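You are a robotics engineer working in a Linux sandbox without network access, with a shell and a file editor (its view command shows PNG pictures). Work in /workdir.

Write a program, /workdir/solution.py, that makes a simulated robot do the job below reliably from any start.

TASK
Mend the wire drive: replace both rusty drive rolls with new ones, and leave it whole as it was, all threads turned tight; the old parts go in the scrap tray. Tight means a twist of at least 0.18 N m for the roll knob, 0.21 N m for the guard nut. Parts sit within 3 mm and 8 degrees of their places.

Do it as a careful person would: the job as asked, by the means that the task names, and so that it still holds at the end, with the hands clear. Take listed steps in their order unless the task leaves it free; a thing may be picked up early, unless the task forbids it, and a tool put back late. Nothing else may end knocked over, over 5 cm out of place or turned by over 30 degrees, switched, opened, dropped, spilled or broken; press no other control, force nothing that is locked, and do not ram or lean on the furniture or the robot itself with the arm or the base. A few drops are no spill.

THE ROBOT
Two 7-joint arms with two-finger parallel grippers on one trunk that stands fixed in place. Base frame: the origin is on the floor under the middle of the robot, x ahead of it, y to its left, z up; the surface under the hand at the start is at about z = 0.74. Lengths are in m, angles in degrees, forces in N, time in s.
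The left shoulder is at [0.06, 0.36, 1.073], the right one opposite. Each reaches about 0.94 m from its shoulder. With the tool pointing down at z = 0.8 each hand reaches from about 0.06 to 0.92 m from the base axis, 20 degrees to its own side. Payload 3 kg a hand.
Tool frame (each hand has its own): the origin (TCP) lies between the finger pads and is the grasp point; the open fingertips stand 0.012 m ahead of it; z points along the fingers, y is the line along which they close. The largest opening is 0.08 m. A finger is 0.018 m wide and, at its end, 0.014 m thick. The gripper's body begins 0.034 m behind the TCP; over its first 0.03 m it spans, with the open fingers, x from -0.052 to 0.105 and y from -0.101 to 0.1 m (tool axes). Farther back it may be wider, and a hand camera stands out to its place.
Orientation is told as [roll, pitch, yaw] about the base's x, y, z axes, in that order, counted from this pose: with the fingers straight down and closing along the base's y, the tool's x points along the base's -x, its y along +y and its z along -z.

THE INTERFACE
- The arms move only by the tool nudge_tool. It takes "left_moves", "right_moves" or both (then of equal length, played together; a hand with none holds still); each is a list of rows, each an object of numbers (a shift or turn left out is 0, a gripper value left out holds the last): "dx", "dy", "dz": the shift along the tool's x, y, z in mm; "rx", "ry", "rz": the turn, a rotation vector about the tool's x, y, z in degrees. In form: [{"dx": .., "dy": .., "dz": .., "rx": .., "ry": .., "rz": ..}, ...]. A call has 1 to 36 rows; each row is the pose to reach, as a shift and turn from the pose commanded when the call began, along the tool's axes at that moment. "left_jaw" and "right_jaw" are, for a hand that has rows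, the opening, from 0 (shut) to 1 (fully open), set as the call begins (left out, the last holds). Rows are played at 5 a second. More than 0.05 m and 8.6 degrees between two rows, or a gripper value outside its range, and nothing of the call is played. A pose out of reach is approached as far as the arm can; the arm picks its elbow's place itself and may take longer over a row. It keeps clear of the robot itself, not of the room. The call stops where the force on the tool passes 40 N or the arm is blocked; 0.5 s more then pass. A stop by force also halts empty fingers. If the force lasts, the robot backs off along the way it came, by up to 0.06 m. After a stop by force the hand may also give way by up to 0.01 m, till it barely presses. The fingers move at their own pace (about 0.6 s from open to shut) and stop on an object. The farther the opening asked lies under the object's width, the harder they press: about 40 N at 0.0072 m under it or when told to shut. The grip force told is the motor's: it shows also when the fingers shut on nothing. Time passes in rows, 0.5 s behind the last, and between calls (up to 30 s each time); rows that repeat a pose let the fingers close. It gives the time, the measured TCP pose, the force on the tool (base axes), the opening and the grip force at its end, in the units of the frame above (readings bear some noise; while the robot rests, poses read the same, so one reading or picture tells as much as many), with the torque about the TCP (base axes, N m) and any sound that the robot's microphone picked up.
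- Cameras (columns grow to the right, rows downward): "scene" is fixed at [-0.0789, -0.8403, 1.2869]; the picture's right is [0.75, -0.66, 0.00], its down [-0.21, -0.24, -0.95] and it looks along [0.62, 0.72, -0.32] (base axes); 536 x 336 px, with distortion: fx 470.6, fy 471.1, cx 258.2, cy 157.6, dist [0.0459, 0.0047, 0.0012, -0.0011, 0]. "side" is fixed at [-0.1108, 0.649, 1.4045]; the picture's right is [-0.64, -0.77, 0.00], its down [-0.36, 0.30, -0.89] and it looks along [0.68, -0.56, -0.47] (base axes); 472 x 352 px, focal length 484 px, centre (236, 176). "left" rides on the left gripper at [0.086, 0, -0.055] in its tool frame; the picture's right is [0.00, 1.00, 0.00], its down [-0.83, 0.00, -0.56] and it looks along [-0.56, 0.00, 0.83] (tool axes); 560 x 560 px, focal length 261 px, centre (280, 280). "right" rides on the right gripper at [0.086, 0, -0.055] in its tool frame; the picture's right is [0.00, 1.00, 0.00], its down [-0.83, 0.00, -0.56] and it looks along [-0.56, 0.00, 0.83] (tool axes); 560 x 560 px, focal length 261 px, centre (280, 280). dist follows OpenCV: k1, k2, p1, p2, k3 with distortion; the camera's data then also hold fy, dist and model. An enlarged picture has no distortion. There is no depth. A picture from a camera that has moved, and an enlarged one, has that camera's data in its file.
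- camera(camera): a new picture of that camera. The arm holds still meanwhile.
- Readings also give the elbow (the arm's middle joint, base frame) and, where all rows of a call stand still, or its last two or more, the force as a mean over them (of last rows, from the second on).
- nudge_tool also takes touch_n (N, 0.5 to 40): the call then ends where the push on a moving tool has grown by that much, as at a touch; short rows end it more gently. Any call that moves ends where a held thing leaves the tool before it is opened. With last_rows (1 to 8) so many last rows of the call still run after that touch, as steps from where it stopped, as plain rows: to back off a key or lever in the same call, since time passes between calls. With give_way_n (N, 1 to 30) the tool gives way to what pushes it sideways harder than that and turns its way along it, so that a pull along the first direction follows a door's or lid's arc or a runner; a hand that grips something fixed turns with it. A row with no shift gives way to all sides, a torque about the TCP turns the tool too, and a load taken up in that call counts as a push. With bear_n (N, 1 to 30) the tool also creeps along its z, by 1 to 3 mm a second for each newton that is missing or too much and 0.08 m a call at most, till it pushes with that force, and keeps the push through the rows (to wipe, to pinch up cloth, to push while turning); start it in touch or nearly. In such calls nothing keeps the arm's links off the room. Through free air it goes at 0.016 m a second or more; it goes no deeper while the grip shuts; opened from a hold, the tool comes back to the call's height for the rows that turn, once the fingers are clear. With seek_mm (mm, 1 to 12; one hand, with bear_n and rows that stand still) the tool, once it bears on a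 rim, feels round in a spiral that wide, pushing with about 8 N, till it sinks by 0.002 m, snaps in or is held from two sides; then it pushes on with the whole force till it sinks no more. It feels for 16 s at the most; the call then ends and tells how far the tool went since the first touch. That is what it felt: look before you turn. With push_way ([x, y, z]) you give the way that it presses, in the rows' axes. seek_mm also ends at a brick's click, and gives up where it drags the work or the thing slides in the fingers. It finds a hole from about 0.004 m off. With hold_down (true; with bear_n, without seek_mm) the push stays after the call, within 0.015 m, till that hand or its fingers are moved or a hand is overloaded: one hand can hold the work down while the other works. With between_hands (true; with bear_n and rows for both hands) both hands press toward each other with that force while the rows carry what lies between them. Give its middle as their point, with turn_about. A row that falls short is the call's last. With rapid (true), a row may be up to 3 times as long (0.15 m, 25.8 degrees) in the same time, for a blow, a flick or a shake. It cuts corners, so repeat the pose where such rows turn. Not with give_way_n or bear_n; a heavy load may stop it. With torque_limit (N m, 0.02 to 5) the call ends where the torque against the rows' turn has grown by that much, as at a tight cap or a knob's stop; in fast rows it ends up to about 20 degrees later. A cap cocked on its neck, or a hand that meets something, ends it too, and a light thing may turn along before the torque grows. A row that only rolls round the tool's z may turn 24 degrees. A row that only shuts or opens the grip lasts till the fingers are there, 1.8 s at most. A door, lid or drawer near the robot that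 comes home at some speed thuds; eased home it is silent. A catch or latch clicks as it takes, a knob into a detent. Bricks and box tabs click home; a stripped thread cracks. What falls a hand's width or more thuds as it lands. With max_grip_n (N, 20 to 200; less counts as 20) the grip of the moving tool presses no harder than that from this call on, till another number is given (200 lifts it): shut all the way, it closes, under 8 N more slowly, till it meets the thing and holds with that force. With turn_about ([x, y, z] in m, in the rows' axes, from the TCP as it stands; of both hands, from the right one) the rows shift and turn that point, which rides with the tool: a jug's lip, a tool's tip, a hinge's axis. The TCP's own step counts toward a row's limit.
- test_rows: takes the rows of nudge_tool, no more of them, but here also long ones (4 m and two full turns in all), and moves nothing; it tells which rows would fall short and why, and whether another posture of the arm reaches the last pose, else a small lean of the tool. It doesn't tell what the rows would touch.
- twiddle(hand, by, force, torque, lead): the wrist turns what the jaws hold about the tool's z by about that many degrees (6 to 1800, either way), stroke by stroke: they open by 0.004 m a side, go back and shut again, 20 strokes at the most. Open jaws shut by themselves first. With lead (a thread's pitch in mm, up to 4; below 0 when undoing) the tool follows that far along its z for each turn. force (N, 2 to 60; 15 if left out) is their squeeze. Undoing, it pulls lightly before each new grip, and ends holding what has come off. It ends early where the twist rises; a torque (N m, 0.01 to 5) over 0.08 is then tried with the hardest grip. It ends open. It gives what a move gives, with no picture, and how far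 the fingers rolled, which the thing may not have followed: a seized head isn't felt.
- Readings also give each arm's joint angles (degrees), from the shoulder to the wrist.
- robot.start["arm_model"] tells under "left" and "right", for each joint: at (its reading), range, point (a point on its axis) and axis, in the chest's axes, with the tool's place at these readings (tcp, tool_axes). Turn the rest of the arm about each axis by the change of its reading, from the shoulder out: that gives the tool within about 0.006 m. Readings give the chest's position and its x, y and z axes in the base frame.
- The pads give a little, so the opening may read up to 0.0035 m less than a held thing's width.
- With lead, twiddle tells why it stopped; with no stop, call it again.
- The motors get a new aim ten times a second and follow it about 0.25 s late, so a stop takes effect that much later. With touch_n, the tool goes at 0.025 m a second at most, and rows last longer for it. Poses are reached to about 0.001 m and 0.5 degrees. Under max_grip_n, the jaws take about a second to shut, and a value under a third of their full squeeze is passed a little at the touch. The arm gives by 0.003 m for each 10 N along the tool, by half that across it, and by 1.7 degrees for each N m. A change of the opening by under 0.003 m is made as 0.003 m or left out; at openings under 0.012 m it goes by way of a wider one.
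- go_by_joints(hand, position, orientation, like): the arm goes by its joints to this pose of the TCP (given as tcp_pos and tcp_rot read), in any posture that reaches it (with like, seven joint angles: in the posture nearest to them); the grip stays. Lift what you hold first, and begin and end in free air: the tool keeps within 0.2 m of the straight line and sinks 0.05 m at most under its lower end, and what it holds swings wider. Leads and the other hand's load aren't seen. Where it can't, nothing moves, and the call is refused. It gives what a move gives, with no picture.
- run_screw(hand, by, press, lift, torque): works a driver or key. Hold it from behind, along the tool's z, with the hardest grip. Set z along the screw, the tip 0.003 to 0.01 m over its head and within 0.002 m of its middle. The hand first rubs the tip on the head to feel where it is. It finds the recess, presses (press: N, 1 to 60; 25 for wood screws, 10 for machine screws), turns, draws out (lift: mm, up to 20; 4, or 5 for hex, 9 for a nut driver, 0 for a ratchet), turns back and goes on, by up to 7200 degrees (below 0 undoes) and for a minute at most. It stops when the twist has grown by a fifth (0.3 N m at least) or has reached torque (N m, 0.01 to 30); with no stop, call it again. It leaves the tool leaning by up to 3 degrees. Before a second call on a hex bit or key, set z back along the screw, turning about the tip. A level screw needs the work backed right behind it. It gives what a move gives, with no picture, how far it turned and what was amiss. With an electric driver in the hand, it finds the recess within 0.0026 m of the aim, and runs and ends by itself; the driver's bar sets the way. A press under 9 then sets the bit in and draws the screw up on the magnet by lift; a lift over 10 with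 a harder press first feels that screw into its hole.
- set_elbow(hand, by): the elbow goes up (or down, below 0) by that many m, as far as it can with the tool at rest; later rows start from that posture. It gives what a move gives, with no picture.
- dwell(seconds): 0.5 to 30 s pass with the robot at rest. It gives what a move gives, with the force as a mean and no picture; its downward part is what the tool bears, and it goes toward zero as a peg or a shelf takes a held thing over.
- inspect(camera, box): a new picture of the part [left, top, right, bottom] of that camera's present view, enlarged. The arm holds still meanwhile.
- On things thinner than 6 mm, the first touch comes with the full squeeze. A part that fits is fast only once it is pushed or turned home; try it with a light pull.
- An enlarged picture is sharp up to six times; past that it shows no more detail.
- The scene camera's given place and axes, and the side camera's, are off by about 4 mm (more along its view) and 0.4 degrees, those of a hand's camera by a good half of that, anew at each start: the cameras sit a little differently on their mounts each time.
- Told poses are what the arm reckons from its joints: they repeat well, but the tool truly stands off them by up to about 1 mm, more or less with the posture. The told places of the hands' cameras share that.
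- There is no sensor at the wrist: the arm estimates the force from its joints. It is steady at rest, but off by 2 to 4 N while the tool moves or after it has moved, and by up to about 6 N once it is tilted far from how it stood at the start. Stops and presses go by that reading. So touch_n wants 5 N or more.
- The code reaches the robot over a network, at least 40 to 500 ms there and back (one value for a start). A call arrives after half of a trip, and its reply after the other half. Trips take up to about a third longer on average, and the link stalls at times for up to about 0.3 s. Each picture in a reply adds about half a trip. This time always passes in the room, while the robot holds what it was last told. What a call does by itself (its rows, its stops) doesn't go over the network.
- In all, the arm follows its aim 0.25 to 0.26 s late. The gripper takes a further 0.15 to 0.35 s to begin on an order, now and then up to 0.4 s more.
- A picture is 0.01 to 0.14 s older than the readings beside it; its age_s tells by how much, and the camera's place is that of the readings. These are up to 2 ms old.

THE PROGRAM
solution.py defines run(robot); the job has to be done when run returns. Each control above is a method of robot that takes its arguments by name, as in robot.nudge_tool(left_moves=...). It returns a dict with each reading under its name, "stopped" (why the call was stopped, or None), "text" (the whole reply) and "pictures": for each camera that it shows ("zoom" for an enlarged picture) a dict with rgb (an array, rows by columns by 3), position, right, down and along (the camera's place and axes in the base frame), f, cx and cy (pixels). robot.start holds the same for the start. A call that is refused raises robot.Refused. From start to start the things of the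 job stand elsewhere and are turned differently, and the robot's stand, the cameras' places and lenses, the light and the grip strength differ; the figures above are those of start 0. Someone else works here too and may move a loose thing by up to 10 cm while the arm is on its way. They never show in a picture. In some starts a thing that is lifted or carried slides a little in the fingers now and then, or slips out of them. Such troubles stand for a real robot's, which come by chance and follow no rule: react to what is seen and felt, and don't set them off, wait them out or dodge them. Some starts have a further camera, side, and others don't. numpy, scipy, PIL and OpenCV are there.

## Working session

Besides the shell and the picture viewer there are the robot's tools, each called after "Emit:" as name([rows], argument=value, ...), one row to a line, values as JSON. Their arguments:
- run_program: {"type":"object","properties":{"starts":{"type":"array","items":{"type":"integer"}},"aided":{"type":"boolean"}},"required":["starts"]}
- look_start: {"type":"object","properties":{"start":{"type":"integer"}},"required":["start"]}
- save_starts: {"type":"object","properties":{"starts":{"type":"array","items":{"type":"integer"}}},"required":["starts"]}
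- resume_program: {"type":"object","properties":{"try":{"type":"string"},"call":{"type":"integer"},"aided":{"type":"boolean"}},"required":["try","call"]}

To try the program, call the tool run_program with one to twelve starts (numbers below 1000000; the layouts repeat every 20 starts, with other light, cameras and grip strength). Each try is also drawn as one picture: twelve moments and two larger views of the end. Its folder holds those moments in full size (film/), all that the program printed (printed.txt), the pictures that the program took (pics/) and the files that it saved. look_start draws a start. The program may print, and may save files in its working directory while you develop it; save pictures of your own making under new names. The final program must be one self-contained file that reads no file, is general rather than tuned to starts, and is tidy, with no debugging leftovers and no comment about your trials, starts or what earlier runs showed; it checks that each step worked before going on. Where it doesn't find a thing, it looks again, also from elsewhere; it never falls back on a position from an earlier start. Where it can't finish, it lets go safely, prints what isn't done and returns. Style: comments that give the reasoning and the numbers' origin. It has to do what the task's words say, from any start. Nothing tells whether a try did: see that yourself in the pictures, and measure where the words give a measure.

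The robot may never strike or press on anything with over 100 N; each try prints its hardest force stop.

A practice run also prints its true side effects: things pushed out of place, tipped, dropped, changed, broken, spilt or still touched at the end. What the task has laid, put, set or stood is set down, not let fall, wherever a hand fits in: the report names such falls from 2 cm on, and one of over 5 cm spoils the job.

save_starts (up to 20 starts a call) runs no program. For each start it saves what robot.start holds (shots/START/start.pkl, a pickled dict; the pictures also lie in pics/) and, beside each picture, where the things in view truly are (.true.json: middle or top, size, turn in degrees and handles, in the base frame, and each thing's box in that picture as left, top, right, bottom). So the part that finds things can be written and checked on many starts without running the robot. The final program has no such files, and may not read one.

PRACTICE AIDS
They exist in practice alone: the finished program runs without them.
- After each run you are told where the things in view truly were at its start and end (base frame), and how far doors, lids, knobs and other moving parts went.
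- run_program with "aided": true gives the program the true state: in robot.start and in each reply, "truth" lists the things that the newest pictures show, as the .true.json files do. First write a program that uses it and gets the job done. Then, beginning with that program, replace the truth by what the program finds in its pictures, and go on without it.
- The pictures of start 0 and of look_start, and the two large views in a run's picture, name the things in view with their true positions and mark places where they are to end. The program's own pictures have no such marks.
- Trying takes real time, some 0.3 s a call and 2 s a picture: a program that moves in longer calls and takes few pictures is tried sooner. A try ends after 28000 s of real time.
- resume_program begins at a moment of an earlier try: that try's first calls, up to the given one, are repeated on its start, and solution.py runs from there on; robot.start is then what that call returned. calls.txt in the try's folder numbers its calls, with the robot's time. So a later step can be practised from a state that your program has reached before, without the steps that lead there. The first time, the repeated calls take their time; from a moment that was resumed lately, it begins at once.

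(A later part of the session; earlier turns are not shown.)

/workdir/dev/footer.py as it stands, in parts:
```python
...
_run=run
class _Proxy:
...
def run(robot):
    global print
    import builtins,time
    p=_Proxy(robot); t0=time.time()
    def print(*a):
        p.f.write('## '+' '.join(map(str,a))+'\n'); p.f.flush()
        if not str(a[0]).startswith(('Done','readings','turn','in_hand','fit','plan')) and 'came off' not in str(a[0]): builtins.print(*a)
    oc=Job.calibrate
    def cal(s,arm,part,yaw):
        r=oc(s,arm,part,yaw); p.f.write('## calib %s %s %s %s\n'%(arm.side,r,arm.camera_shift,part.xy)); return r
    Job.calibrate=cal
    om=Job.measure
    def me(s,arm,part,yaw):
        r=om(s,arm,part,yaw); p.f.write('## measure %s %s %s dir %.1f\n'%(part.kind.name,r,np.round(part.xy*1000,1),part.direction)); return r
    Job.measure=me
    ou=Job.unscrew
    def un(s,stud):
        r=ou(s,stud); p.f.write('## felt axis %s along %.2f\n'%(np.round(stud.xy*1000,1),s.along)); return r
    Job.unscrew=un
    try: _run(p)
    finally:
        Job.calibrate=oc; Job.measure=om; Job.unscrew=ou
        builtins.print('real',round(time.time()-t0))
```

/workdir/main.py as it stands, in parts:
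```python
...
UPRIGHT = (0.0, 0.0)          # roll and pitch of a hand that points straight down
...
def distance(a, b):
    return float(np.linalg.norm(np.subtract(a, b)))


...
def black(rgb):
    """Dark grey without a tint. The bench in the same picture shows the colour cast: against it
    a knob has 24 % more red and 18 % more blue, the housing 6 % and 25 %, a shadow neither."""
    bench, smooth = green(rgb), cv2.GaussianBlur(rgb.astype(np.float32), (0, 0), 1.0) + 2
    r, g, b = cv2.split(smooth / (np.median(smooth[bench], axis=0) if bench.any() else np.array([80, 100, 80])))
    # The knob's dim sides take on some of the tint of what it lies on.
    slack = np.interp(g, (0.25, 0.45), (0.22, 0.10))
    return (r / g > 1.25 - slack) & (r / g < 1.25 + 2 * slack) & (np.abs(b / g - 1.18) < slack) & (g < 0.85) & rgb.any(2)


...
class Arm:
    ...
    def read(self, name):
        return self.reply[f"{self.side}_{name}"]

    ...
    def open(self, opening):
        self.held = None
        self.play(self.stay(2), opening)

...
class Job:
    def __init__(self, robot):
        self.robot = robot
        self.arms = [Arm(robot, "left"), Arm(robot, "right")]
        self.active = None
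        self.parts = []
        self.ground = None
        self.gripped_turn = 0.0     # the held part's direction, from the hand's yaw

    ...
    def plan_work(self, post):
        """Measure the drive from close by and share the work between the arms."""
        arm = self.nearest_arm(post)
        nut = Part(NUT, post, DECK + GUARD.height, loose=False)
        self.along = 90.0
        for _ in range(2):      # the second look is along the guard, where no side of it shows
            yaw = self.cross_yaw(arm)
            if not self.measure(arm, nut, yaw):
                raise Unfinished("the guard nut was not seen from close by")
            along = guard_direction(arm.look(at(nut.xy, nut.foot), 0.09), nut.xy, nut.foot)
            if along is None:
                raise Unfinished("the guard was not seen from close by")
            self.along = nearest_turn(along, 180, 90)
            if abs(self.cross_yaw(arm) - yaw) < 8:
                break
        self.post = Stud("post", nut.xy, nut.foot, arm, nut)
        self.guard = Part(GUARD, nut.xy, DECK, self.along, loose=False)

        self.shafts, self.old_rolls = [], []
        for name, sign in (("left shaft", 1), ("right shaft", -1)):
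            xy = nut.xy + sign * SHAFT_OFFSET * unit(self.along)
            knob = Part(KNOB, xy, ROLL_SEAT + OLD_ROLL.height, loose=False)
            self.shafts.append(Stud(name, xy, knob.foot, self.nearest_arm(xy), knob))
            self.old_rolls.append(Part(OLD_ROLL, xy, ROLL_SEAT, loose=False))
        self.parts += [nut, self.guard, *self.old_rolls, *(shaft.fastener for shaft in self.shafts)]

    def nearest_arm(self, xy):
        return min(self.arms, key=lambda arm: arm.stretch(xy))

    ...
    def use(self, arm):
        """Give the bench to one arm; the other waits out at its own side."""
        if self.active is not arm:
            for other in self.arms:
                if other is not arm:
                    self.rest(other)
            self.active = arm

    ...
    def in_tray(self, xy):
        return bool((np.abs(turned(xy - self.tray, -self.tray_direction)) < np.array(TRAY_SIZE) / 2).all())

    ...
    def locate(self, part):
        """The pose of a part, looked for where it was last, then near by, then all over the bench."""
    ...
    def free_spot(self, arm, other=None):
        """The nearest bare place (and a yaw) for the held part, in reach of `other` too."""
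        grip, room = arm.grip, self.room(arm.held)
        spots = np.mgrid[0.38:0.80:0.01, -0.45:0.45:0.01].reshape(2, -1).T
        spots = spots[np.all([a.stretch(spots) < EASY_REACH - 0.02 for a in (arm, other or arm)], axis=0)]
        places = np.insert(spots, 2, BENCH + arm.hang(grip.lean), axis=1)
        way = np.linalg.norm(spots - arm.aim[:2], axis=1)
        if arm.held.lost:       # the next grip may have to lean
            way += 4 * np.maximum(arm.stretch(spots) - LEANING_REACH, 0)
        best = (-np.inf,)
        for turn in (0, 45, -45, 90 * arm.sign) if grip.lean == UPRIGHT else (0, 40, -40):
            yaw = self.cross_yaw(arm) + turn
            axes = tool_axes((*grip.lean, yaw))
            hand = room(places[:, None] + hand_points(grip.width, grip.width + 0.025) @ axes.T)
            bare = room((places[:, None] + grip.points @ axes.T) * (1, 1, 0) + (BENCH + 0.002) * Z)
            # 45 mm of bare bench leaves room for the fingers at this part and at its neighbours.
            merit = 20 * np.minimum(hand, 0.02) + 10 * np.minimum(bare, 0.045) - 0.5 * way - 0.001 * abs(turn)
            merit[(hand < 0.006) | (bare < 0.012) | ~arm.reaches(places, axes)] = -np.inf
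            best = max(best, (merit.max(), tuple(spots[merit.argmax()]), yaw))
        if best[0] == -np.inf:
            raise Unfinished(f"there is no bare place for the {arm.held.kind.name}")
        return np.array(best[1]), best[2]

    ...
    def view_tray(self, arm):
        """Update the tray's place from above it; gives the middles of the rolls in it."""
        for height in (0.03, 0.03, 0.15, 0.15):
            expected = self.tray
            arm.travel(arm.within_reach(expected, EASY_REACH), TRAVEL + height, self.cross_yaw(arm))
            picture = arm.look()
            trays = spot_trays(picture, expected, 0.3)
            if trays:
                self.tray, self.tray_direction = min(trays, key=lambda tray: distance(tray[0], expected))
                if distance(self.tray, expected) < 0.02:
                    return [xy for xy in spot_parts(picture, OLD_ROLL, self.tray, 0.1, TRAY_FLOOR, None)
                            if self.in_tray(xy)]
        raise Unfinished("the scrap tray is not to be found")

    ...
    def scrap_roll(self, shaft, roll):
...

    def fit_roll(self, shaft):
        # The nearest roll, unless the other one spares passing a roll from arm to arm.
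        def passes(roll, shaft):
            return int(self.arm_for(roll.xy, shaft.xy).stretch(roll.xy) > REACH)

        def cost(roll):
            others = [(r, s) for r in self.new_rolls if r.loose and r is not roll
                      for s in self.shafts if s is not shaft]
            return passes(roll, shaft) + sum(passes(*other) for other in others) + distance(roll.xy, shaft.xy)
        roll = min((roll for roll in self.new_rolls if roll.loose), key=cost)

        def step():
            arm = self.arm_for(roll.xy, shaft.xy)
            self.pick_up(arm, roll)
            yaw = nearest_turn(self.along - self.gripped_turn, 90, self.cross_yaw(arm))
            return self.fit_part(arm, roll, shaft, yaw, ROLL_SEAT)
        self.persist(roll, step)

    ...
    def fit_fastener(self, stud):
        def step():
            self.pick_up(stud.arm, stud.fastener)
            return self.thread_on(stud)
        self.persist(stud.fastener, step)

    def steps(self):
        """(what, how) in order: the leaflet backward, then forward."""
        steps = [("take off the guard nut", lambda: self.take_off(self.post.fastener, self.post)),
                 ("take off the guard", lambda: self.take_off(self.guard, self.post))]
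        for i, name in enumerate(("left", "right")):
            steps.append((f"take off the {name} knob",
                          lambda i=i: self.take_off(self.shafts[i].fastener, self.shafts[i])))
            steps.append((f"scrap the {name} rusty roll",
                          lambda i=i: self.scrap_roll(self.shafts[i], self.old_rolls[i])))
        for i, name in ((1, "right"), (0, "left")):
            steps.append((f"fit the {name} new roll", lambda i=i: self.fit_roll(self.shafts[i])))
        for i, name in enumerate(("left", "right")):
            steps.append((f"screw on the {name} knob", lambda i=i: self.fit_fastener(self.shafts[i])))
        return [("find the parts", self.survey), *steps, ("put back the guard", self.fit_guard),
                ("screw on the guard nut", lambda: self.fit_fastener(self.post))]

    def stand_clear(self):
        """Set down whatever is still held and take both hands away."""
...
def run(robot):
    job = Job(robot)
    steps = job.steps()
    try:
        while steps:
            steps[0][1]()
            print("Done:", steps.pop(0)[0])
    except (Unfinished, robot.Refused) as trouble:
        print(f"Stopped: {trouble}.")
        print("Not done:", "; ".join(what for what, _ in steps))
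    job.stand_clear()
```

Emit:
run_program(starts=[22,23,60,47], aided=true)

```text
start 22: the program ran to its end; ended at 590 s after 384 calls; force stops 0; side effects: none; picture: runs/031_start22/film.png
truly, at the start (base frame, m): new drive roll middle [0.517, -0.011, 0.747], turned 3.0 degrees; new drive roll middle [0.677, 0.234, 0.747], turned 9.0 degrees; roll guard middle [0.666, -0.005, 0.812], turned -90.0 degrees; guard nut middle [0.666, -0.005, 0.844], turned -90.0 degrees; rusty drive roll middle [0.666, 0.034, 0.803], turned -90.0 degrees; rusty drive roll middle [0.666, -0.044, 0.803], turned -90.0 degrees; scrap tray top [0.646, -0.23, 0.744], turned -90.0 degrees; star knob middle [0.596, -0.363, 0.753], turned -90.0 degrees; stop pin middle [0.588, -0.436, 0.775], turned -90.0 degrees; scrap tray middle [0.646, -0.23, 0.755], turned -90.0 degrees; stop pin middle [0.65, -0.436, 0.775], turned -90.0 degrees; star knob middle [0.686, -0.363, 0.753], turned -90.0 degrees; stop pin middle [0.712, -0.436, 0.775], turned -90.0 degrees; stop pin middle [0.588, -0.494, 0.775], turned -90.0 degrees; stop pin middle [0.65, -0.494, 0.775], turned -90.0 degrees; stop pin middle [0.774, -0.436, 0.775], turned -90.0 degrees
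truly, at the end (base frame, m): new drive roll middle [0.517, -0.011, 0.747], turned 3.0 degrees; new drive roll middle [0.677, 0.234, 0.747], turned 9.0 degrees; roll guard middle [0.499, -0.16, 0.762], turned -90.0 degrees; roll knob middle [0.666, 0.034, 0.818], turned -118.0 degrees; roll knob middle [0.666, -0.044, 0.818], turned -116.0 degrees; guard nut middle [0.55, 0.119, 0.75], turned -123.0 degrees; rusty drive roll middle [0.666, 0.034, 0.803], turned -90.0 degrees; rusty drive roll middle [0.666, -0.044, 0.803], turned -90.0 degrees; scrap tray top [0.646, -0.23, 0.744], turned -90.0 degrees; stop pin middle [0.588, -0.494, 0.775], turned -90.0 degrees; stop pin middle [0.588, -0.436, 0.775], turned -90.0 degrees; stop pin middle [0.65, -0.494, 0.775], turned -90.0 degrees; stop pin middle [0.65, -0.436, 0.775], turned -90.0 degrees; star knob middle [0.596, -0.363, 0.753], turned -90.0 degrees
PHASE guard nut F0 undo 0.10, +80>-9>-21; undo -0.12, +64>-8>-20; undo -0.21, +31>-20>-26
PHASE roll knob F0 undo 0.12, +98>-15>-27; undo -0.15, +26>-26>-27; undo -0.30, +31>-13>-28
PHASE roll knob F0 undo 0.07, +93>-15>-24; undo -0.26, +30>-26>-27; undo -0.20, +35>-22>-26
real 698

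start 23: the program ran to its end; ended at 603 s after 420 calls; force stops 0; side effects: none; picture: runs/031_start23/film.png
truly, at the start (base frame, m): new drive roll middle [0.47, 0.163, 0.747], turned -19.0 degrees; new drive roll middle [0.556, -0.002, 0.747], turned -168.0 degrees; roll guard middle [0.666, -0.005, 0.812], turned -90.0 degrees; guard nut middle [0.666, -0.005, 0.844], turned -90.0 degrees; rusty drive roll middle [0.666, 0.034, 0.803], turned -90.0 degrees; rusty drive roll middle [0.666, -0.044, 0.803], turned -90.0 degrees; scrap tray top [0.646, -0.23, 0.744], turned -90.0 degrees; scrap tray middle [0.646, -0.23, 0.755], turned -90.0 degrees; star knob middle [0.596, -0.363, 0.753], turned -90.0 degrees; stop pin middle [0.588, -0.436, 0.775], turned -90.0 degrees; star knob middle [0.686, -0.363, 0.753], turned -90.0 degrees; stop pin middle [0.65, -0.436, 0.775], turned -90.0 degrees; stop pin middle [0.588, -0.494, 0.775], turned -90.0 degrees; stop pin middle [0.712, -0.436, 0.775], turned -90.0 degrees; stop pin middle [0.65, -0.494, 0.775], turned -90.0 degrees
truly, at the end (base frame, m): new drive roll middle [0.47, 0.163, 0.747], turned -19.0 degrees; new drive roll middle [0.556, -0.002, 0.747], turned -168.0 degrees; roll guard middle [0.5, -0.209, 0.762], turned -90.0 degrees; roll knob middle [0.666, 0.034, 0.818], turned -121.0 degrees; roll knob middle [0.666, -0.044, 0.818], turned -115.0 degrees; guard nut middle [0.511, -0.07, 0.75], turned -130.0 degrees; rusty drive roll middle [0.666, 0.034, 0.803], turned -90.0 degrees; rusty drive roll middle [0.666, -0.044, 0.803], turned -90.0 degrees; scrap tray top [0.646, -0.23, 0.744], turned -90.0 degrees; stop pin middle [0.588, -0.494, 0.775], turned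 -90.0 degrees; stop pin middle [0.588, -0.436, 0.775], turned -90.0 degrees; stop pin middle [0.65, -0.494, 0.775], turned -90.0 degrees; stop pin middle [0.65, -0.436, 0.775], turned -90.0 degrees; star knob middle [0.596, -0.363, 0.753], turned -90.0 degrees
PHASE guard nut F0 undo -0.08, +77>-16>-23; undo -0.35, +63>-13>-20; undo -0.28, +32>-11>-25
PHASE roll knob F0 undo -0.06, +98>-15>-26; undo -0.26, +27>-27>-29; undo -0.41, +30>-27>-31
PHASE roll knob F0 undo -0.13, +93>-10>-23; undo -0.28, +31>-8>-26; undo -0.23, +36>-14>-25
real 738

start 60: the program ran to its end; ended at 557 s after 378 calls; force stops 0; side effects: none; picture: runs/031_start60/film.png
truly, at the start (base frame, m): new drive roll middle [0.664, 0.159, 0.747], turned -159.0 degrees; new drive roll middle [0.504, 0.092, 0.747], turned 149.0 degrees; roll guard middle [0.716, -0.005, 0.812], turned -90.0 degrees; guard nut middle [0.716, -0.005, 0.844], turned -90.0 degrees; rusty drive roll middle [0.716, 0.034, 0.803], turned -90.0 degrees; rusty drive roll middle [0.716, -0.044, 0.803], turned -90.0 degrees; scrap tray top [0.696, -0.23, 0.744], turned -90.0 degrees; scrap tray middle [0.696, -0.23, 0.755], turned -90.0 degrees; star knob middle [0.646, -0.363, 0.753], turned -90.0 degrees; stop pin middle [0.638, -0.436, 0.775], turned -90.0 degrees; stop pin middle [0.7, -0.436, 0.775], turned -90.0 degrees; star knob middle [0.736, -0.363, 0.753], turned -90.0 degrees; stop pin middle [0.638, -0.494, 0.775], turned -90.0 degrees; stop pin middle [0.762, -0.436, 0.775], turned -90.0 degrees; stop pin middle [0.7, -0.494, 0.775], turned -90.0 degrees
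truly, at the end (base frame, m): new drive roll middle [0.664, 0.159, 0.747], turned -159.0 degrees; new drive roll middle [0.504, 0.092, 0.747], turned 149.0 degrees; roll guard middle [0.549, -0.138, 0.762], turned -89.0 degrees; roll knob middle [0.716, 0.034, 0.818], turned -116.0 degrees; roll knob middle [0.716, -0.044, 0.818], turned -117.0 degrees; guard nut middle [0.561, 0.0, 0.75], turned -136.0 degrees; rusty drive roll middle [0.716, 0.034, 0.803], turned -90.0 degrees; rusty drive roll middle [0.716, -0.044, 0.803], turned -90.0 degrees; scrap tray top [0.696, -0.23, 0.744], turned -90.0 degrees; stop pin middle [0.638, -0.494, 0.775], turned -90.0 degrees; stop pin middle [0.638, -0.436, 0.775], turned -90.0 degrees
PHASE guard nut F0 undo -0.06, +79>-23>-28; undo -0.58, +61>-11>-22; undo -0.48, +30>-22>-27
Trying again, for the guard slipped out of the right hand.
PHASE roll knob F0 undo -0.06, +98>-16>-27; undo -0.34, +26>-27>-28; undo -0.25, +30>-25>-26
PHASE roll knob F0 undo -0.17, +94>-12>-21; undo -0.38, +55>-15>-25; undo -0.36, +36>-26>-27
real 662

start 47: the program ran to its end; ended at 681 s after 468 calls; force stops 0; side effects: none; picture: runs/031_start47/film.png
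truly, at the start (base frame, m): new drive roll middle [0.777, 0.15, 0.747], turned 8.0 degrees; new drive roll middle [0.692, 0.121, 0.747], turned -151.0 degrees; roll guard middle [0.766, -0.055, 0.812], turned -90.0 degrees; guard nut middle [0.766, -0.055, 0.844], turned -90.0 degrees; rusty drive roll middle [0.766, -0.016, 0.803], turned -90.0 degrees; rusty drive roll middle [0.766, -0.094, 0.803], turned -90.0 degrees; scrap tray top [0.746, -0.28, 0.744], turned -90.0 degrees
truly, at the end (base frame, m): new drive roll middle [0.777, 0.15, 0.747], turned 8.0 degrees; new drive roll middle [0.692, 0.121, 0.747], turned -151.0 degrees; roll guard middle [0.61, -0.2, 0.762], turned -90.0 degrees; roll knob middle [0.766, -0.016, 0.818], turned -118.0 degrees; roll knob middle [0.766, -0.094, 0.818], turned -120.0 degrees; guard nut middle [0.609, -0.06, 0.75], turned -123.0 degrees; rusty drive roll middle [0.766, -0.016, 0.803], turned -90.0 degrees; rusty drive roll middle [0.766, -0.094, 0.803], turned -90.0 degrees; scrap tray top [0.746, -0.28, 0.744], turned -90.0 degrees; stop pin middle [0.688, -0.544, 0.775], turned -90.0 degrees; stop pin middle [0.688, -0.486, 0.775], turned -90.0 degrees
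PHASE guard nut F0 undo -0.04, +80>-28>-29; undo -0.55, +60>-20>-26; undo -0.47, +29>-4>-22
PHASE roll knob F0 undo 0.03, +98>-15>-29; undo -0.26, +25>-13>-29; undo -0.23, +30>-22>-28
PHASE roll knob F0 undo 0.00, +93>-15>-21; undo -0.28, +55>-24>-30; undo -0.28, +34>-23>-30
real 853
```

```bash
cd /workdir; cp main.py dev/main_v3.py; python - <<'E'
import re
s=open('main.py').read()
def rep(a,b,n=1):
    global s
    assert s.count(a)==n,(s.count(a),a)
    s=s.replace(a,b)
for pat in (r' *print\("fit", .*\n', r' *print\("in_hand".*\n', r' *if best\[1:\]: print\("plan".*\n', r' *print\(f"turns .*\n', r' *print\("readings".*\n', r' *print\("turn", .*\n'):
    s,n=re.subn(pat,'',s); assert n==1,pat
rep('''        for turn in (0, 45, -45, 90 * arm.sign) if grip.lean == UPRIGHT else (0, 40, -40):
''','''        # Turned by under 90 degrees, the guard is later taken and put back the same way round.
        for turn in (0, 45, -45, 80 * arm.sign) if grip.lean == UPRIGHT else (0, 40, -40):
''')
rep('''        self.parts = []
        self.ground = None
''','''        self.parts, self.new_rolls, self.old_rolls, self.shafts = [], [], [], []
        self.post = self.guard = self.ground = self.tray = self.tray_direction = None
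        self.along = 90.0           # direction of the drive's length; a guess till it is measured
''')
rep('''        self.along = 90.0
        for _ in range(2):      # the second look''','''        for _ in range(2):      # the second look''')
rep('''        self.shafts, self.old_rolls = [], []
''','')
rep('''    def fit_roll(self, shaft):
''','''    def check_tray(self):
        """Someone else works here too, so see at the end that both rusty rolls are still scrapped."""
        there = self.view_tray(self.nearest_arm(self.tray))
        if len(there) >= len(self.old_rolls):
            return
        for shaft, roll in zip(self.shafts, self.old_rolls):
            if all(distance(roll.xy, xy) > 0.015 for xy in there) and not self.in_tray(self.locate(roll)[0][:2]):
                roll.loose = roll.lost = True
                self.scrap_roll(shaft, roll)

    def fit_roll(self, shaft):
''')
rep('''        """Update the tray's place from above it; gives the middles of the rolls in it."""
''','''        """Update the tray's place from above it; gives the middles of the rolls in it."""
        self.use(arm)
''')
rep('''                ("screw on the guard nut", lambda: self.fit_fastener(self.post))]''','''                ("screw on the guard nut", lambda: self.fit_fastener(self.post)),
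                ("check the scrap tray", self.check_tray)]''')
rep('''        print("Not done:", "; ".join(what for what, _ in steps))
    job.stand_clear()''','''        print("Not done:", "; ".join(what for what, _ in steps))
    finally:
        job.stand_clear()''')
open('main.py','w').write(s)
E
awk 'length>120{print FILENAME":"FNR": "length}' main.py; cat > dev/unused.py <<'E'
import ast,sys,re,collections
src=open(sys.argv[1]).read(); t=ast.parse(src)
loads=collections.Counter()
for n in ast.walk(t):
    if isinstance(n,ast.Name) and isinstance(n.ctx,ast.Load): loads[n.id]+=1
    if isinstance(n,ast.Attribute) and isinstance(n.ctx,ast.Load): loads[n.attr]+=1
for n in ast.walk(t):
    if isinstance(n,(ast.FunctionDef,ast.ClassDef)) and not loads[n.name] and not n.name.startswith('__'): print('unused def',n.name)
    if isinstance(n,(ast.Import,ast.ImportFrom)):
        for a in n.names:
            if not loads[a.asname or a.name]: print('unused import',a.name)
    if isinstance(n,ast.Attribute) and isinstance(n.ctx,ast.Store) and not loads[n.attr]: print('unused attr',n.attr)
    if isinstance(n,ast.Name) and isinstance(n.ctx,ast.Store) and not loads[n.id] and n.id!='_': print('unused name',n.id,n.lineno)
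    if isinstance(n,ast.FunctionDef):
        used={m.id for m in ast.walk(n) if isinstance(m,ast.Name) and isinstance(m.ctx,ast.Load)}
        for m in ast.walk(n):
            nm=m.id if isinstance(m,ast.Name) and isinstance(m.ctx,ast.Store) else m.arg if isinstance(m,ast.arg) else None
            if nm and nm not in used and nm not in('_','self','cls'): print('unused local',n.name,nm)
E
python dev/unused.py main.py; grep -n "print(" main.py
```

```text
main.py:171: 121
unused def run
1259:                print(f"Trying again, for {trouble}.")
1326:        print(f"The {kind.name} came off the {stud.name} after {turns:.1f} turns.")
1361:            print(f"The {kind.name} binds after only {turns:.1f} turns; starting it again.")
1390:        print(f"The {kind.name} on the {stud.name} is tight: {twist:.2f} N m.")
1402:            print(f"The {arm.held.kind.name} does not look straight in the fingers; taking a fresh grip.")
1579:                print(f"The {arm.side} hand could not set its part down: {trouble}")
1588:                print(f"The {arm.side} hand could not draw back: {trouble}")
1597:            print("Done:", steps.pop(0)[0])
1599:        print(f"Stopped: {trouble}.")
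1600:        print("Not done:", "; ".join(what for what, _ in steps))
```

```bash
cd /workdir; python - <<'E'
s=open('main.py').read()
a='''    return (r / g > 1.25 - slack) & (r / g < 1.25 + 2 * slack) & (np.abs(b / g - 1.18) < slack) & (g < 0.85) & rgb.any(2)
'''
b='''    untinted = (r / g > 1.25 - slack) & (r / g < 1.25 + 2 * slack) & (np.abs(b / g - 1.18) < slack)
    return untinted & (g < 0.85) & rgb.any(2)
'''
assert a in s; open('main.py','w').write(s.replace(a,b))
f=open('dev/footer.py').read()
f=f.replace("    try: _run(p)\n","""    op=Job.plan_grip
    def pg(s,part,middle,axes):
        r=op(s,part,middle,axes); p.f.write('## plan %s\\n'%(((r[0].side,np.round(r[1]*1000),np.round(r[2]),r[3].lean) if r else None),)); return r
    Job.plan_grip=pg
    os_=Job.study
    def st(s,part,xy):
        r=os_(s,part,xy); p.f.write('## fit %s at %s: %s\\n'%(part.kind.name,np.round(xy*1000),r and (np.round(r[0]*1000),np.round(r[1][:,2],2)))); return r
    Job.study=st
    try: _run(p)
""").replace("Job.unscrew=ou\n","Job.unscrew=ou; Job.plan_grip=op; Job.study=os_\n")
open('dev/footer.py','w').write(f)
E
sed -i 's/^SEED=1/SEED=2/' dev/x_juggle.py; cat main.py dev/x_juggle.py dev/footer.py > solution.py; python -c "import solution"
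```

```text
(no output)
```

Emit:
run_program(starts=[0,4,7,13,15,17,19,10], aided=true)

```text
start 0: the program ran to its end; ended at 1269 s after 646 calls; force stops 0; side effects: wd worn0 was dropped, not set down; picture: runs/032_start0/film.png
truly, at the start (base frame, m): new drive roll middle [0.665, 0.159, 0.747], turned -159.0 degrees; new drive roll middle [0.504, 0.092, 0.747], turned 149.0 degrees; roll guard middle [0.716, -0.005, 0.812], turned -90.0 degrees; guard nut middle [0.716, -0.005, 0.844], turned -90.0 degrees; rusty drive roll middle [0.716, 0.034, 0.803], turned -90.0 degrees; rusty drive roll middle [0.716, -0.044, 0.803], turned -90.0 degrees; scrap tray top [0.696, -0.23, 0.744], turned -90.0 degrees; star knob middle [0.646, -0.363, 0.753], turned -90.0 degrees; stop pin middle [0.638, -0.436, 0.775], turned -90.0 degrees; stop pin middle [0.7, -0.436, 0.775], turned -90.0 degrees; scrap tray middle [0.696, -0.23, 0.755], turned -90.0 degrees; star knob middle [0.736, -0.363, 0.753], turned -90.0 degrees; stop pin middle [0.638, -0.494, 0.775], turned -90.0 degrees; stop pin middle [0.762, -0.436, 0.775], turned -90.0 degrees; stop pin middle [0.7, -0.494, 0.775], turned -90.0 degrees; stop pin middle [0.762, -0.494, 0.775], turned -90.0 degrees
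truly, at the end (base frame, m): 
Trying again, for the right hand can't get to [ 0.71 -0.05  0.9 ].
rusty_roll:4 guard:4 guard_nut:2 guard_nut:3 guard:2 roll_knob:3 roll_knob:2 new_roll:2
real 1354

start 4: the program ran to its end; ended at 1353 s after 693 calls; force stops 0; side effects: wd worn0 was dropped, not set down; picture: runs/032_start4/film.png
truly, at the start (base frame, m): new drive roll middle [0.698, 0.306, 0.747], turned -70.0 degrees; new drive roll middle [0.603, 0.275, 0.747], turned -63.0 degrees; roll guard middle [0.716, 0.095, 0.812], turned -90.0 degrees; guard nut middle [0.716, 0.095, 0.844], turned -90.0 degrees; rusty drive roll middle [0.716, 0.134, 0.803], turned -90.0 degrees; rusty drive roll middle [0.716, 0.056, 0.803], turned -90.0 degrees; scrap tray top [0.696, -0.13, 0.744], turned -90.0 degrees; star knob middle [0.646, -0.263, 0.753], turned -90.0 degrees; scrap tray middle [0.696, -0.13, 0.755], turned -90.0 degrees; stop pin middle [0.638, -0.336, 0.775], turned -90.0 degrees; star knob middle [0.736, -0.263, 0.753], turned -90.0 degrees; stop pin middle [0.7, -0.336, 0.775], turned -90.0 degrees; stop pin middle [0.762, -0.336, 0.775], turned -90.0 degrees; stop pin middle [0.638, -0.394, 0.775], turned -90.0 degrees; stop pin middle [0.7, -0.394, 0.775], turned -90.0 degrees; stop pin middle [0.824, -0.336, 0.775], turned -90.0 degrees
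truly, at the end (base frame, m): new drive roll middle [0.698, 0.306, 0.747], turned -70.0 degrees; new drive roll middle [0.575, 0.039, 0.747], turned -98.0 degrees; roll guard middle [0.45, 0.21, 0.762], turned 91.0 degrees; roll knob middle [0.479, 0.19, 0.753], turned 9.0 degrees; roll knob middle [0.716, 0.056, 0.818], turned -90.0 degrees; guard nut middle [0.55, -0.087, 0.75], turned 140.0 degrees; rusty drive roll middle [0.522, 0.079, 0.747], turned -97.0 degrees; rusty drive roll middle [0.716, 0.056, 0.803], turned -90.0 degrees; scrap tray top [0.696, -0.13, 0.744], turned -90.0 degrees; stop pin middle [0.638, -0.394, 0.775], turned -90.0 degrees
Trying again, for the guard slipped out of the right hand.
Trying again, for the guard nut slipped out of the left hand.
guard_nut:3 rusty_roll:4 roll_knob:4 guard:5 new_roll:2 guard_nut:6 guard:3 [roll knob FAIL@685 the roll knob lies where no hand gets at it]
real 1451

start 7: the program ran to its end; ended at 1246 s after 652 calls; force stops 0; side effects: wd roll1 on the floor; wd guard on the floor; wd worn0 was dropped, not set down; picture: runs/032_start7/film.png
truly, at the start (base frame, m): new drive roll middle [0.777, 0.15, 0.747], turned 8.0 degrees; new drive roll middle [0.692, 0.121, 0.747], turned -151.0 degrees; roll guard middle [0.766, -0.055, 0.812], turned -90.0 degrees; guard nut middle [0.766, -0.055, 0.844], turned -90.0 degrees; rusty drive roll middle [0.766, -0.016, 0.803], turned -90.0 degrees; rusty drive roll middle [0.766, -0.094, 0.803], turned -90.0 degrees; scrap tray top [0.746, -0.28, 0.744], turned -90.0 degrees; star knob middle [0.696, -0.413, 0.753], turned -90.0 degrees; stop pin middle [0.688, -0.486, 0.775], turned -90.0 degrees; scrap tray middle [0.746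, -0.28, 0.755], turned -90.0 degrees; stop pin middle [0.75, -0.486, 0.775], turned -90.0 degrees; stop pin middle [0.688, -0.544, 0.775], turned -90.0 degrees
truly, at the end (base frame, m): new drive roll middle [0.777, 0.15, 0.747], turned 8.0 degrees; new drive roll middle [-0.919, 1.703, 0.02], turned 147.0 degrees; roll guard middle [0.927, 0.639, 0.022], turned -150.0 degrees; roll knob middle [0.394, -0.057, 0.748], turned 158.0 degrees; roll knob middle [0.766, -0.094, 0.818], turned -90.0 degrees; guard nut middle [0.602, -0.106, 0.75], turned -20.0 degrees; rusty drive roll middle [0.644, 0.141, 0.747], turned 80.0 degrees; rusty drive roll middle [0.766, -0.094, 0.803], turned -90.0 degrees; scrap tray top [0.746, -0.28, 0.744], turned -90.0 degrees; stop pin middle [0.688, -0.544, 0.775], turned -90.0 degrees; stop pin middle [0.688, -0.486, 0.775], turned -90.0 degrees
guard_nut:4 roll_knob:6 roll_knob:4 rusty_roll:2 [guard FAIL@513 the guard is not to be found] [new roll FAIL@568 the new roll is not to be found] guard_nut:4
real 1312

start 13: the program ran to its end; ended at 1383 s after 662 calls; force stops 0; side effects: wd nut on the floor; wd worn0 was dropped, not set down; picture: runs/032_start13/film.png
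truly, at the start (base frame, m): new drive roll middle [0.701, 0.139, 0.747], turned -50.0 degrees; new drive roll middle [0.623, 0.067, 0.747], turned 82.0 degrees; roll guard middle [0.716, -0.105, 0.812], turned -90.0 degrees; guard nut middle [0.716, -0.105, 0.844], turned -90.0 degrees; rusty drive roll middle [0.716, -0.066, 0.803], turned -90.0 degrees; rusty drive roll middle [0.716, -0.144, 0.803], turned -90.0 degrees; scrap tray top [0.696, -0.33, 0.744], turned -90.0 degrees; star knob middle [0.646, -0.463, 0.753], turned -90.0 degrees; scrap tray middle [0.696, -0.33, 0.755], turned -90.0 degrees; stop pin middle [0.638, -0.536, 0.775], turned -90.0 degrees; stop pin middle [0.7, -0.536, 0.775], turned -90.0 degrees; star knob middle [0.736, -0.463, 0.753], turned -90.0 degrees; stop pin middle [0.638, -0.594, 0.775], turned -90.0 degrees; stop pin middle [0.7, -0.594, 0.775], turned -90.0 degrees; stop pin middle [0.762, -0.536, 0.775], turned -90.0 degrees
truly, at the end (base frame, m): new drive roll middle [0.701, 0.139, 0.747], turned -50.0 degrees; new drive roll middle [0.549, 0.022, 0.747], turned 159.0 degrees; roll guard middle [0.52, -0.304, 0.762], turned -90.0 degrees; roll knob middle [0.611, -0.209, 0.748], turned 20.0 degrees; roll knob middle [0.716, -0.144, 0.818], turned -90.0 degrees; guard nut middle [1.088, 0.801, 0.016], turned -97.0 degrees; rusty drive roll middle [0.598, 0.037, 0.747], turned 157.0 degrees; rusty drive roll middle [0.716, -0.144, 0.803], turned -90.0 degrees; scrap tray top [0.697, -0.33, 0.744], turned -90.0 degrees; stop pin middle [0.638, -0.594, 0.775], turned -90.0 degrees; stop pin middle [0.638, -0.536, 0.775], turned -90.0 degrees; star knob middle [0.646, -0.463, 0.753], turned -90.0 degrees; stop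 pin middle [0.7, -0.594, 0.775], turned -90.0 degrees; stop pin middle [0.7, -0.536, 0.775], turned -90.0 degrees
Trying again, for the guard slipped out of the right hand.
Trying again, for the guard slipped out of the right hand.
Trying again, for the guard slipped out of the right hand.
roll_knob:4 guard:11 [guard nut FAIL@390 the guard nut is not to be found] new_roll:3 guard:2 rusty_roll:2 roll_knob:2
real 1410

start 15: the program ran to its end; ended at 1455 s after 717 calls; force stops 0; side effects: wd roll1 on the floor; picture: runs/032_start15/film.png
truly, at the start (base frame, m): new drive roll middle [0.609, 0.141, 0.747], turned -108.0 degrees; new drive roll middle [0.775, 0.081, 0.747], turned -85.0 degrees; roll guard middle [0.666, -0.105, 0.812], turned -90.0 degrees; guard nut middle [0.666, -0.105, 0.844], turned -90.0 degrees; rusty drive roll middle [0.666, -0.066, 0.803], turned -90.0 degrees; rusty drive roll middle [0.666, -0.144, 0.803], turned -90.0 degrees; scrap tray top [0.532, -0.017, 0.744], turned 46.0 degrees; scrap tray middle [0.532, -0.017, 0.755], turned 46.0 degrees; star knob middle [0.596, -0.463, 0.753], turned -90.0 degrees
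truly, at the end (base frame, m): new drive roll middle [0.609, 0.141, 0.747], turned -108.0 degrees; roll guard middle [0.441, -0.28, 0.762], turned -90.0 degrees; roll knob middle [0.421, 0.056, 0.748], turned 134.0 degrees; roll knob middle [0.666, -0.144, 0.818], turned -90.0 degrees; guard nut middle [0.491, -0.137, 0.75], turned 53.0 degrees; rusty drive roll middle [0.55, -0.237, 0.747], turned 165.0 degrees; rusty drive roll middle [0.666, -0.144, 0.803], turned -90.0 degrees; scrap tray top [0.533, -0.015, 0.744], turned 46.0 degrees; stop pin middle [0.588, -0.594, 0.775], turned -90.0 degrees; stop pin middle [0.588, -0.536, 0.775], turned -90.0 degrees; star knob middle [0.596, -0.463, 0.753], turned -90.0 degrees; stop pin middle [0.65, -0.594, 0.775], turned -90.0 degrees; stop pin middle [0.65, -0.536, 0.775], turned -90.0 degrees
Trying again, for the right hand can't get to [0.42 0.06 0.9 ].
Trying again, for the right hand can't get to [0.42 0.06 0.9 ].
The right hand could not set its part down: the right hand can't get to [0.42 0.06 0.9 ]
The right hand could not draw back: the right hand can't get to [0.421 0.056 0.955]
guard:5 rusty_roll:3 [new roll FAIL@347 the new roll is not to be found] guard_nut:4 guard_nut:2 [roll knob FAIL@599 the right hand can't get to [0.42 0.06 0.9 ]] guard:5
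real 1535

start 17: the program ran to its end; ended at 1677 s after 762 calls; force stops 0; side effects: none; picture: runs/032_start17/film.png
truly, at the start (base frame, m): new drive roll middle [0.586, -0.087, 0.747], turned 123.0 degrees; new drive roll middle [0.623, 0.048, 0.747], turned 26.0 degrees; roll guard middle [0.716, -0.055, 0.812], turned -90.0 degrees; guard nut middle [0.716, -0.055, 0.844], turned -90.0 degrees; rusty drive roll middle [0.716, -0.016, 0.803], turned -90.0 degrees; rusty drive roll middle [0.716, -0.094, 0.803], turned -90.0 degrees; scrap tray top [0.696, -0.28, 0.744], turned -90.0 degrees; stop pin middle [0.638, -0.486, 0.775], turned -90.0 degrees; star knob middle [0.646, -0.413, 0.753], turned -90.0 degrees; stop pin middle [0.7, -0.486, 0.775], turned -90.0 degrees; stop pin middle [0.638, -0.544, 0.775], turned -90.0 degrees; star knob middle [0.736, -0.413, 0.753], turned -90.0 degrees; stop pin middle [0.7, -0.544, 0.775], turned -90.0 degrees; scrap tray middle [0.696, -0.28, 0.755], turned -90.0 degrees; stop pin middle [0.762, -0.486, 0.775], turned -90.0 degrees; stop pin middle [0.762, -0.544, 0.775], turned -90.0 degrees
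truly, at the end (base frame, m): new drive roll middle [0.55, -0.1, 0.747], turned 120.0 degrees; new drive roll middle [0.623, 0.048, 0.747], turned 26.0 degrees; roll guard middle [0.431, 0.107, 0.762], turned 91.0 degrees; roll knob middle [0.54, 0.04, 0.748], turned -94.0 degrees; roll knob middle [0.716, -0.094, 0.818], turned -90.0 degrees; guard nut middle [0.541, -0.234, 0.75], turned -83.0 degrees; rusty drive roll middle [0.497, -0.03, 0.747], turned -141.0 degrees; rusty drive roll middle [0.716, -0.094, 0.803], turned -90.0 degrees; scrap tray top [0.696, -0.28, 0.744], turned -90.0 degrees; stop pin middle [0.638, -0.544, 0.775], turned -90.0 degrees; stop pin middle [0.638, -0.486, 0.775], turned -90.0 degrees; stop pin middle [0.7, -0.544, 0.775], turned -90.0 degrees
Trying again, for the rusty roll slipped out of the right hand.
Trying again, for the roll knob slipped out of the left hand.
Trying again, for the roll knob slipped out of the right hand.
roll_knob:2 rusty_roll:3 guard:4 guard_nut:4 guard:4 new_roll:2 roll_knob:2 guard_nut:4
real 1716

start 19: the program ran to its end; ended at 1462 s after 681 calls; force stops 0; side effects: none; picture: runs/032_start19/film.png
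truly, at the start (base frame, m): new drive roll middle [0.534, 0.172, 0.747], turned 120.0 degrees; new drive roll middle [0.678, 0.162, 0.747], turned 99.0 degrees; roll guard middle [0.666, -0.005, 0.812], turned -90.0 degrees; guard nut middle [0.666, -0.005, 0.844], turned -90.0 degrees; rusty drive roll middle [0.666, 0.034, 0.803], turned -90.0 degrees; rusty drive roll middle [0.666, -0.044, 0.803], turned -90.0 degrees; scrap tray top [0.646, -0.23, 0.744], turned -90.0 degrees; star knob middle [0.596, -0.363, 0.753], turned -90.0 degrees; stop pin middle [0.588, -0.436, 0.775], turned -90.0 degrees; stop pin middle [0.65, -0.436, 0.775], turned -90.0 degrees; scrap tray middle [0.646, -0.23, 0.755], turned -90.0 degrees; stop pin middle [0.588, -0.494, 0.775], turned -90.0 degrees; star knob middle [0.686, -0.363, 0.753], turned -90.0 degrees; stop pin middle [0.712, -0.436, 0.775], turned -90.0 degrees; stop pin middle [0.65, -0.494, 0.775], turned -90.0 degrees; stop pin middle [0.712, -0.494, 0.775], turned -90.0 degrees
truly, at the end (base frame, m): new drive roll middle [0.534, 0.172, 0.747], turned 120.0 degrees; new drive roll middle [0.472, -0.255, 0.747], turned 58.0 degrees; roll guard middle [0.479, 0.034, 0.762], turned 90.0 degrees; roll knob middle [0.559, -0.043, 0.748], turned 152.0 degrees; roll knob middle [0.666, -0.044, 0.818], turned -90.0 degrees; guard nut middle [0.45, 0.178, 0.75], turned -161.0 degrees; rusty drive roll middle [0.531, -0.119, 0.747], turned -106.0 degrees; rusty drive roll middle [0.666, -0.044, 0.803], turned -90.0 degrees; scrap tray top [0.646, -0.23, 0.744], turned -90.0 degrees; stop pin middle [0.588, -0.494, 0.775], turned -90.0 degrees; stop pin middle [0.588, -0.436, 0.775], turned -90.0 degrees; stop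 pin middle [0.65, -0.494, 0.775], turned -90.0 degrees; stop pin middle [0.65, -0.436, 0.775], turned -90.0 degrees; star knob middle [0.596, -0.363, 0.753], turned -90.0 degrees
guard_nut:3 guard:3 roll_knob:5 guard_nut:3 guard:4 roll_knob:1 new_roll:2 rusty_roll:3
real 1483

start 10: the program ran to its end; ended at 1013 s after 528 calls; force stops 0; side effects: wd worn0 was dropped, not set down; picture: runs/032_start10/film.png
truly, at the start (base frame, m): new drive roll middle [0.67, 0.137, 0.747], turned 31.0 degrees; new drive roll middle [0.51, -0.061, 0.747], turned 21.0 degrees; roll guard middle [0.716, -0.055, 0.812], turned -90.0 degrees; guard nut middle [0.716, -0.055, 0.844], turned -90.0 degrees; rusty drive roll middle [0.716, -0.016, 0.803], turned -90.0 degrees; rusty drive roll middle [0.716, -0.094, 0.803], turned -90.0 degrees; scrap tray top [0.696, -0.28, 0.744], turned -90.0 degrees; star knob middle [0.646, -0.413, 0.753], turned -90.0 degrees; stop pin middle [0.638, -0.486, 0.775], turned -90.0 degrees; scrap tray middle [0.696, -0.28, 0.755], turned -90.0 degrees; stop pin middle [0.638, -0.544, 0.775], turned -90.0 degrees; stop pin middle [0.7, -0.486, 0.775], turned -90.0 degrees; star knob middle [0.736, -0.413, 0.753], turned -90.0 degrees; wire drive leaflet middle [0.984, 0.007, 0.873], turned -89.0 degrees
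truly, at the end (base frame, m): new drive roll middle [0.67, 0.137, 0.747], turned 31.0 degrees; new drive roll middle [0.715, -0.056, 0.835], turned -25.0 degrees; roll guard middle [0.459, -0.143, 0.762], turned 89.0 degrees; roll knob middle [0.552, -0.201, 0.748], turned -158.0 degrees; roll knob middle [0.716, -0.094, 0.818], turned -90.0 degrees; guard nut middle [0.617, -0.438, 0.757], turned 112.0 degrees; rusty drive roll middle [0.628, -0.14, 0.747], turned -144.0 degrees; rusty drive roll middle [0.716, -0.094, 0.803], turned -90.0 degrees; scrap tray top [0.696, -0.28, 0.744], turned -90.0 degrees; stop pin middle [0.638, -0.544, 0.775], turned -90.0 degrees; stop pin middle [0.638, -0.486, 0.775], turned -90.0 degrees; stop pin middle [0.7, -0.544, 0.775], turned -90.0 degrees
Trying again, for the right hand can't get to [ 0.712 -0.112  0.9  ].
[guard nut FAIL@167 the guard nut lies where no hand gets at it] [new roll FAIL@249 the new roll is not to be found] rusty_roll:2 guard:4 roll_knob:1 roll_knob:3 guard:4
real 1116
```

```bash
cd /workdir; ctx(){ n=$(grep -n "THROW $2" runs/$1/log.txt | sed -n "$3p" | cut -d: -f1); sed -n "$((n-1)),$((n+3))p" runs/$1/log.txt | cut -c1-230; }; grep -n -E "THROW|FAIL" runs/032_start7/log.txt | cut -c1-80 | tail -7; ctx 032_start7 "guard [TF]" 1; ctx 032_start7 "new roll" 1; ctx 032_start13 "guard nut" 1; ctx 032_start15 "new roll" 1; n=$(grep -n "can't get to" runs/032_start15/log.txt | head -1 | cut -d: -f1); sed -n "$((n-8)),$((n+5))p" runs/032_start15/log.txt | cut -c1-200
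```

```text
457:## readings THROW rusty roll False -53.90820284122189
498:## readings THROW guard False -55.9916079628342
577:## readings FAIL the guard is not to be found
599:## readings THROW new roll True -60.98355131024995
637:## readings FAIL the new roll is not to be found
654:## readings THROW guard nut True -69.10026937744883
729:## guard_nut:4 roll_knob:6 roll_knob:4 rusty_roll:2 [guard FAIL@513 the guar
443 862s R travel/move/<genexpr>  p586.0,58.6,899.6 r0.0,-55.8,89.3 F0,0,2 Tz0.13 o54.9/40   <roll_guard 586,71,893 y-90 t56>
## readings THROW guard False -55.9916079628342
444 864s R persist/grab/open {'right_jaw': 1.0} p586.1,58.6,899.6 r0.0,-55.8,89.3 F0,1,3 Tz0.13 o79.8/0   <roll_guard 581,158,768 y-79 t4>
445 865s R rise/move/<genexpr>  p585.8,58.8,929.3 r0.0,-55.8,89.3 F1,1,1 Tz0.05 o79.8/0   <roll_guard 585,159,762 y-69 t0>
446 867s R rise/move/<genexpr>  p585.6,58.7,929.1 r-0.1,-0.1,88.9 F-1,1,0 Tz0.19 o79.8/0  
533 1018s L travel/move/<genexpr>  p693.1,16.9,899.8 r0.3,-61.0,-79.0 F-2,3,3 Tz0.06 o39.0/40   <new_roll 695,10,896 y-174 t61>
## readings THROW new roll True -60.98355131024995
534 1020s L persist/grab/open {'left_jaw': 1.0} p693.6,17.2,899.6 r-0.4,-61.2,-78.4 F-3,2,5 Tz0.26 o79.8/0  ['heard: thud'] <new_roll 601,84,760 y-73 t90>
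535 1021s L rise/move/<genexpr>  p693.7,17.2,937.8 r-0.4,-61.2,-78.4 F-0,3,2 Tz-0.03 o79.8/0   <new_roll 545,350,205 y14 t78>
536 1023s L rise/move/<genexpr>  p693.2,16.7,938.3 r-0.2,-0.1,-78.6 F2,2,2 Tz0.14 o79.8/0  ['heard: thud, thud, thud, thud'] <new_roll 739,632,20 y-33 t90>
307 628s L travel/move/<genexpr>  p477.3,-52.5,900.8 r-0.2,-65.2,-98.4 F2,1,-1 Tz-0.13 o39.1/37   <new_roll 476,-60,897 y167 t65>
## readings THROW new roll False -65.30686802332139
308 629s L persist/grab/open {'left_jaw': 1.0} p477.4,-52.4,900.5 r-0.2,-65.2,-98.1 F1,-1,1 Tz-0.13 o79.6/0  ['heard: thud, thud'] <new_roll 104,-371,283 y-32 t44> <scrap_tray 532,-15,755 y46 t0>
309 630s L rise/move/<genexpr>  p477.3,-52.5,945.1 r-0.2,-65.2,-98.1 F2,-1,-1 Tz-0.41 o79.6/0  ['heard: thud, thud'] <new_roll -824,-1039,32 y-117 t117>
310 633s L rise/move/<genexpr>  p477.4,-52.5,944.7 r0.0,0.2,-98.4 F-2,1,2 Tz0.06 o79.6/0   <new_roll -811,-1737,20 y150 t90>
582 1184s R recover/fetch/feel {'touch_n': 10} p423.9,49.1,761.7 r6.8,-19.8,85.4 F-0,0,-0 Tz0.04 o40.5/0  
583 1186s R recover/fetch/shut {'right_jaw': 0.0} p423.8,49.1,761.6 r6.8,-19.8,85.5 F-0,0,-0 Tz0.04 o25.2/37   <roll_knob 423,55,754 y178 t90>
584 1189s R recover/fetch/feel {'touch_n': 15} p423.9,50.0,786.4 r6.8,-19.9,85.5 F0,0,-1 Tz-0.04 o24.5/37   <roll_knob 422,56,772 y169 t82>
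585 1191s R travel/move/<genexpr>  p424.3,48.5,900.1 r6.8,-20.1,85.4 F-0,1,-2 Tz0.03 o24.5/38   <roll_knob 423,55,886 y169 t82>
586 1198s R travel/move/<genexpr>  p421.4,56.5,900.5 r2.1,27.7,88.2 F-1,1,1 Tz0.05 o24.5/37   <roll_knob 421,50,886 y139 t34>
587 1198s R travel/move/<genexpr>  p421.1,56.1,900.1 r2.1,27.7,88.2 F-1,0,1 Tz-0.03 o24.5/37   <roll_knob 420,49,886 y139 t34>
588 1199s R travel/move/<genexpr>  p421.1,56.1,900.1 r2.1,27.7,88.2 F-1,0,1 Tz-0.03 o24.5/38  
589 1200s R travel/move/<genexpr>  p421.1,56.1,900.1 r2.1,27.7,88.2 F-1,0,1 Tz-0.01 o24.5/37  
## Trying again, for the right hand can't get to [0.42 0.06 0.9 ].
590 1201s R rise/move/<genexpr>  p421.1,56.1,900.1 r2.1,27.7,88.2 F-1,0,1 Tz-0.01 o24.5/37  
591 1202s R travel/move/<genexpr>  p421.1,56.1,900.1 r2.1,27.7,88.2 F-1,0,1 Tz-0.03 o24.5/37  
592 1203s R travel/move/<genexpr>  p421.1,56.1,900.1 r2.1,27.7,88.2 F-1,0,1 Tz-0.04 o24.5/37  
593 1204s R travel/move/<genexpr>  p421.1,56.1,900.1 r2.1,27.7,88.2 F-1,0,1 Tz-0.03 o24.5/36  
594 1205s R travel/move/<genexpr>  p421.1,56.1,900.1 r2.1,27.7,88.2 F-1,0,1 Tz-0.02 o24.5/37  sed: invalid option -- '1'
Usage: sed [OPTION]... {script-only-if-no-other-script} [input-file]...

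  -n, --quiet, --silent
                 suppress automatic printing of pattern space
      --debug
                 annotate program execution
  -e script, --expression=script
                 add the script to the commands to be executed
  -f script-file, --file=script-file
                 add the contents of script-file to the commands to be executed
  --follow-symlinks
                 follow symlinks when processing in place
  -i[SUFFIX], --in-place[=SUFFIX]
                 edit files in place (makes backup if SUFFIX supplied)
  -l N, --line-length=N
                 specify the desired line-wrap length for the 'l' command
  --posix
                 disable all GNU extensions.
  -E, -r, --regexp-extended
                 use extended regular expressions in the script
                 (for portability use POSIX -E).
  -s, --separate
                 consider files as separate rather than as a single,
                 continuous long stream.
      --sandbox
                 operate in sandbox mode (disable e/r/w commands).
  -u, --unbuffered
                 load minimal amounts of data from the input files and flush
                 the output buffers more often
  -z, --null-data
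                 separate lines by NUL characters
      --help     display this help and exit
      --version  output version information and exit

If no -e, --expression, -f, or --file option is given, then the first
non-option argument is taken as the sed script to interpret.  All
remaining arguments are names of input files; if no input files are
specified, then the standard input is read.

GNU sed home page: <https://www.gnu.org/software/sed/>.
General help using GNU software: <https://www.gnu.org/gethelp/>.
```

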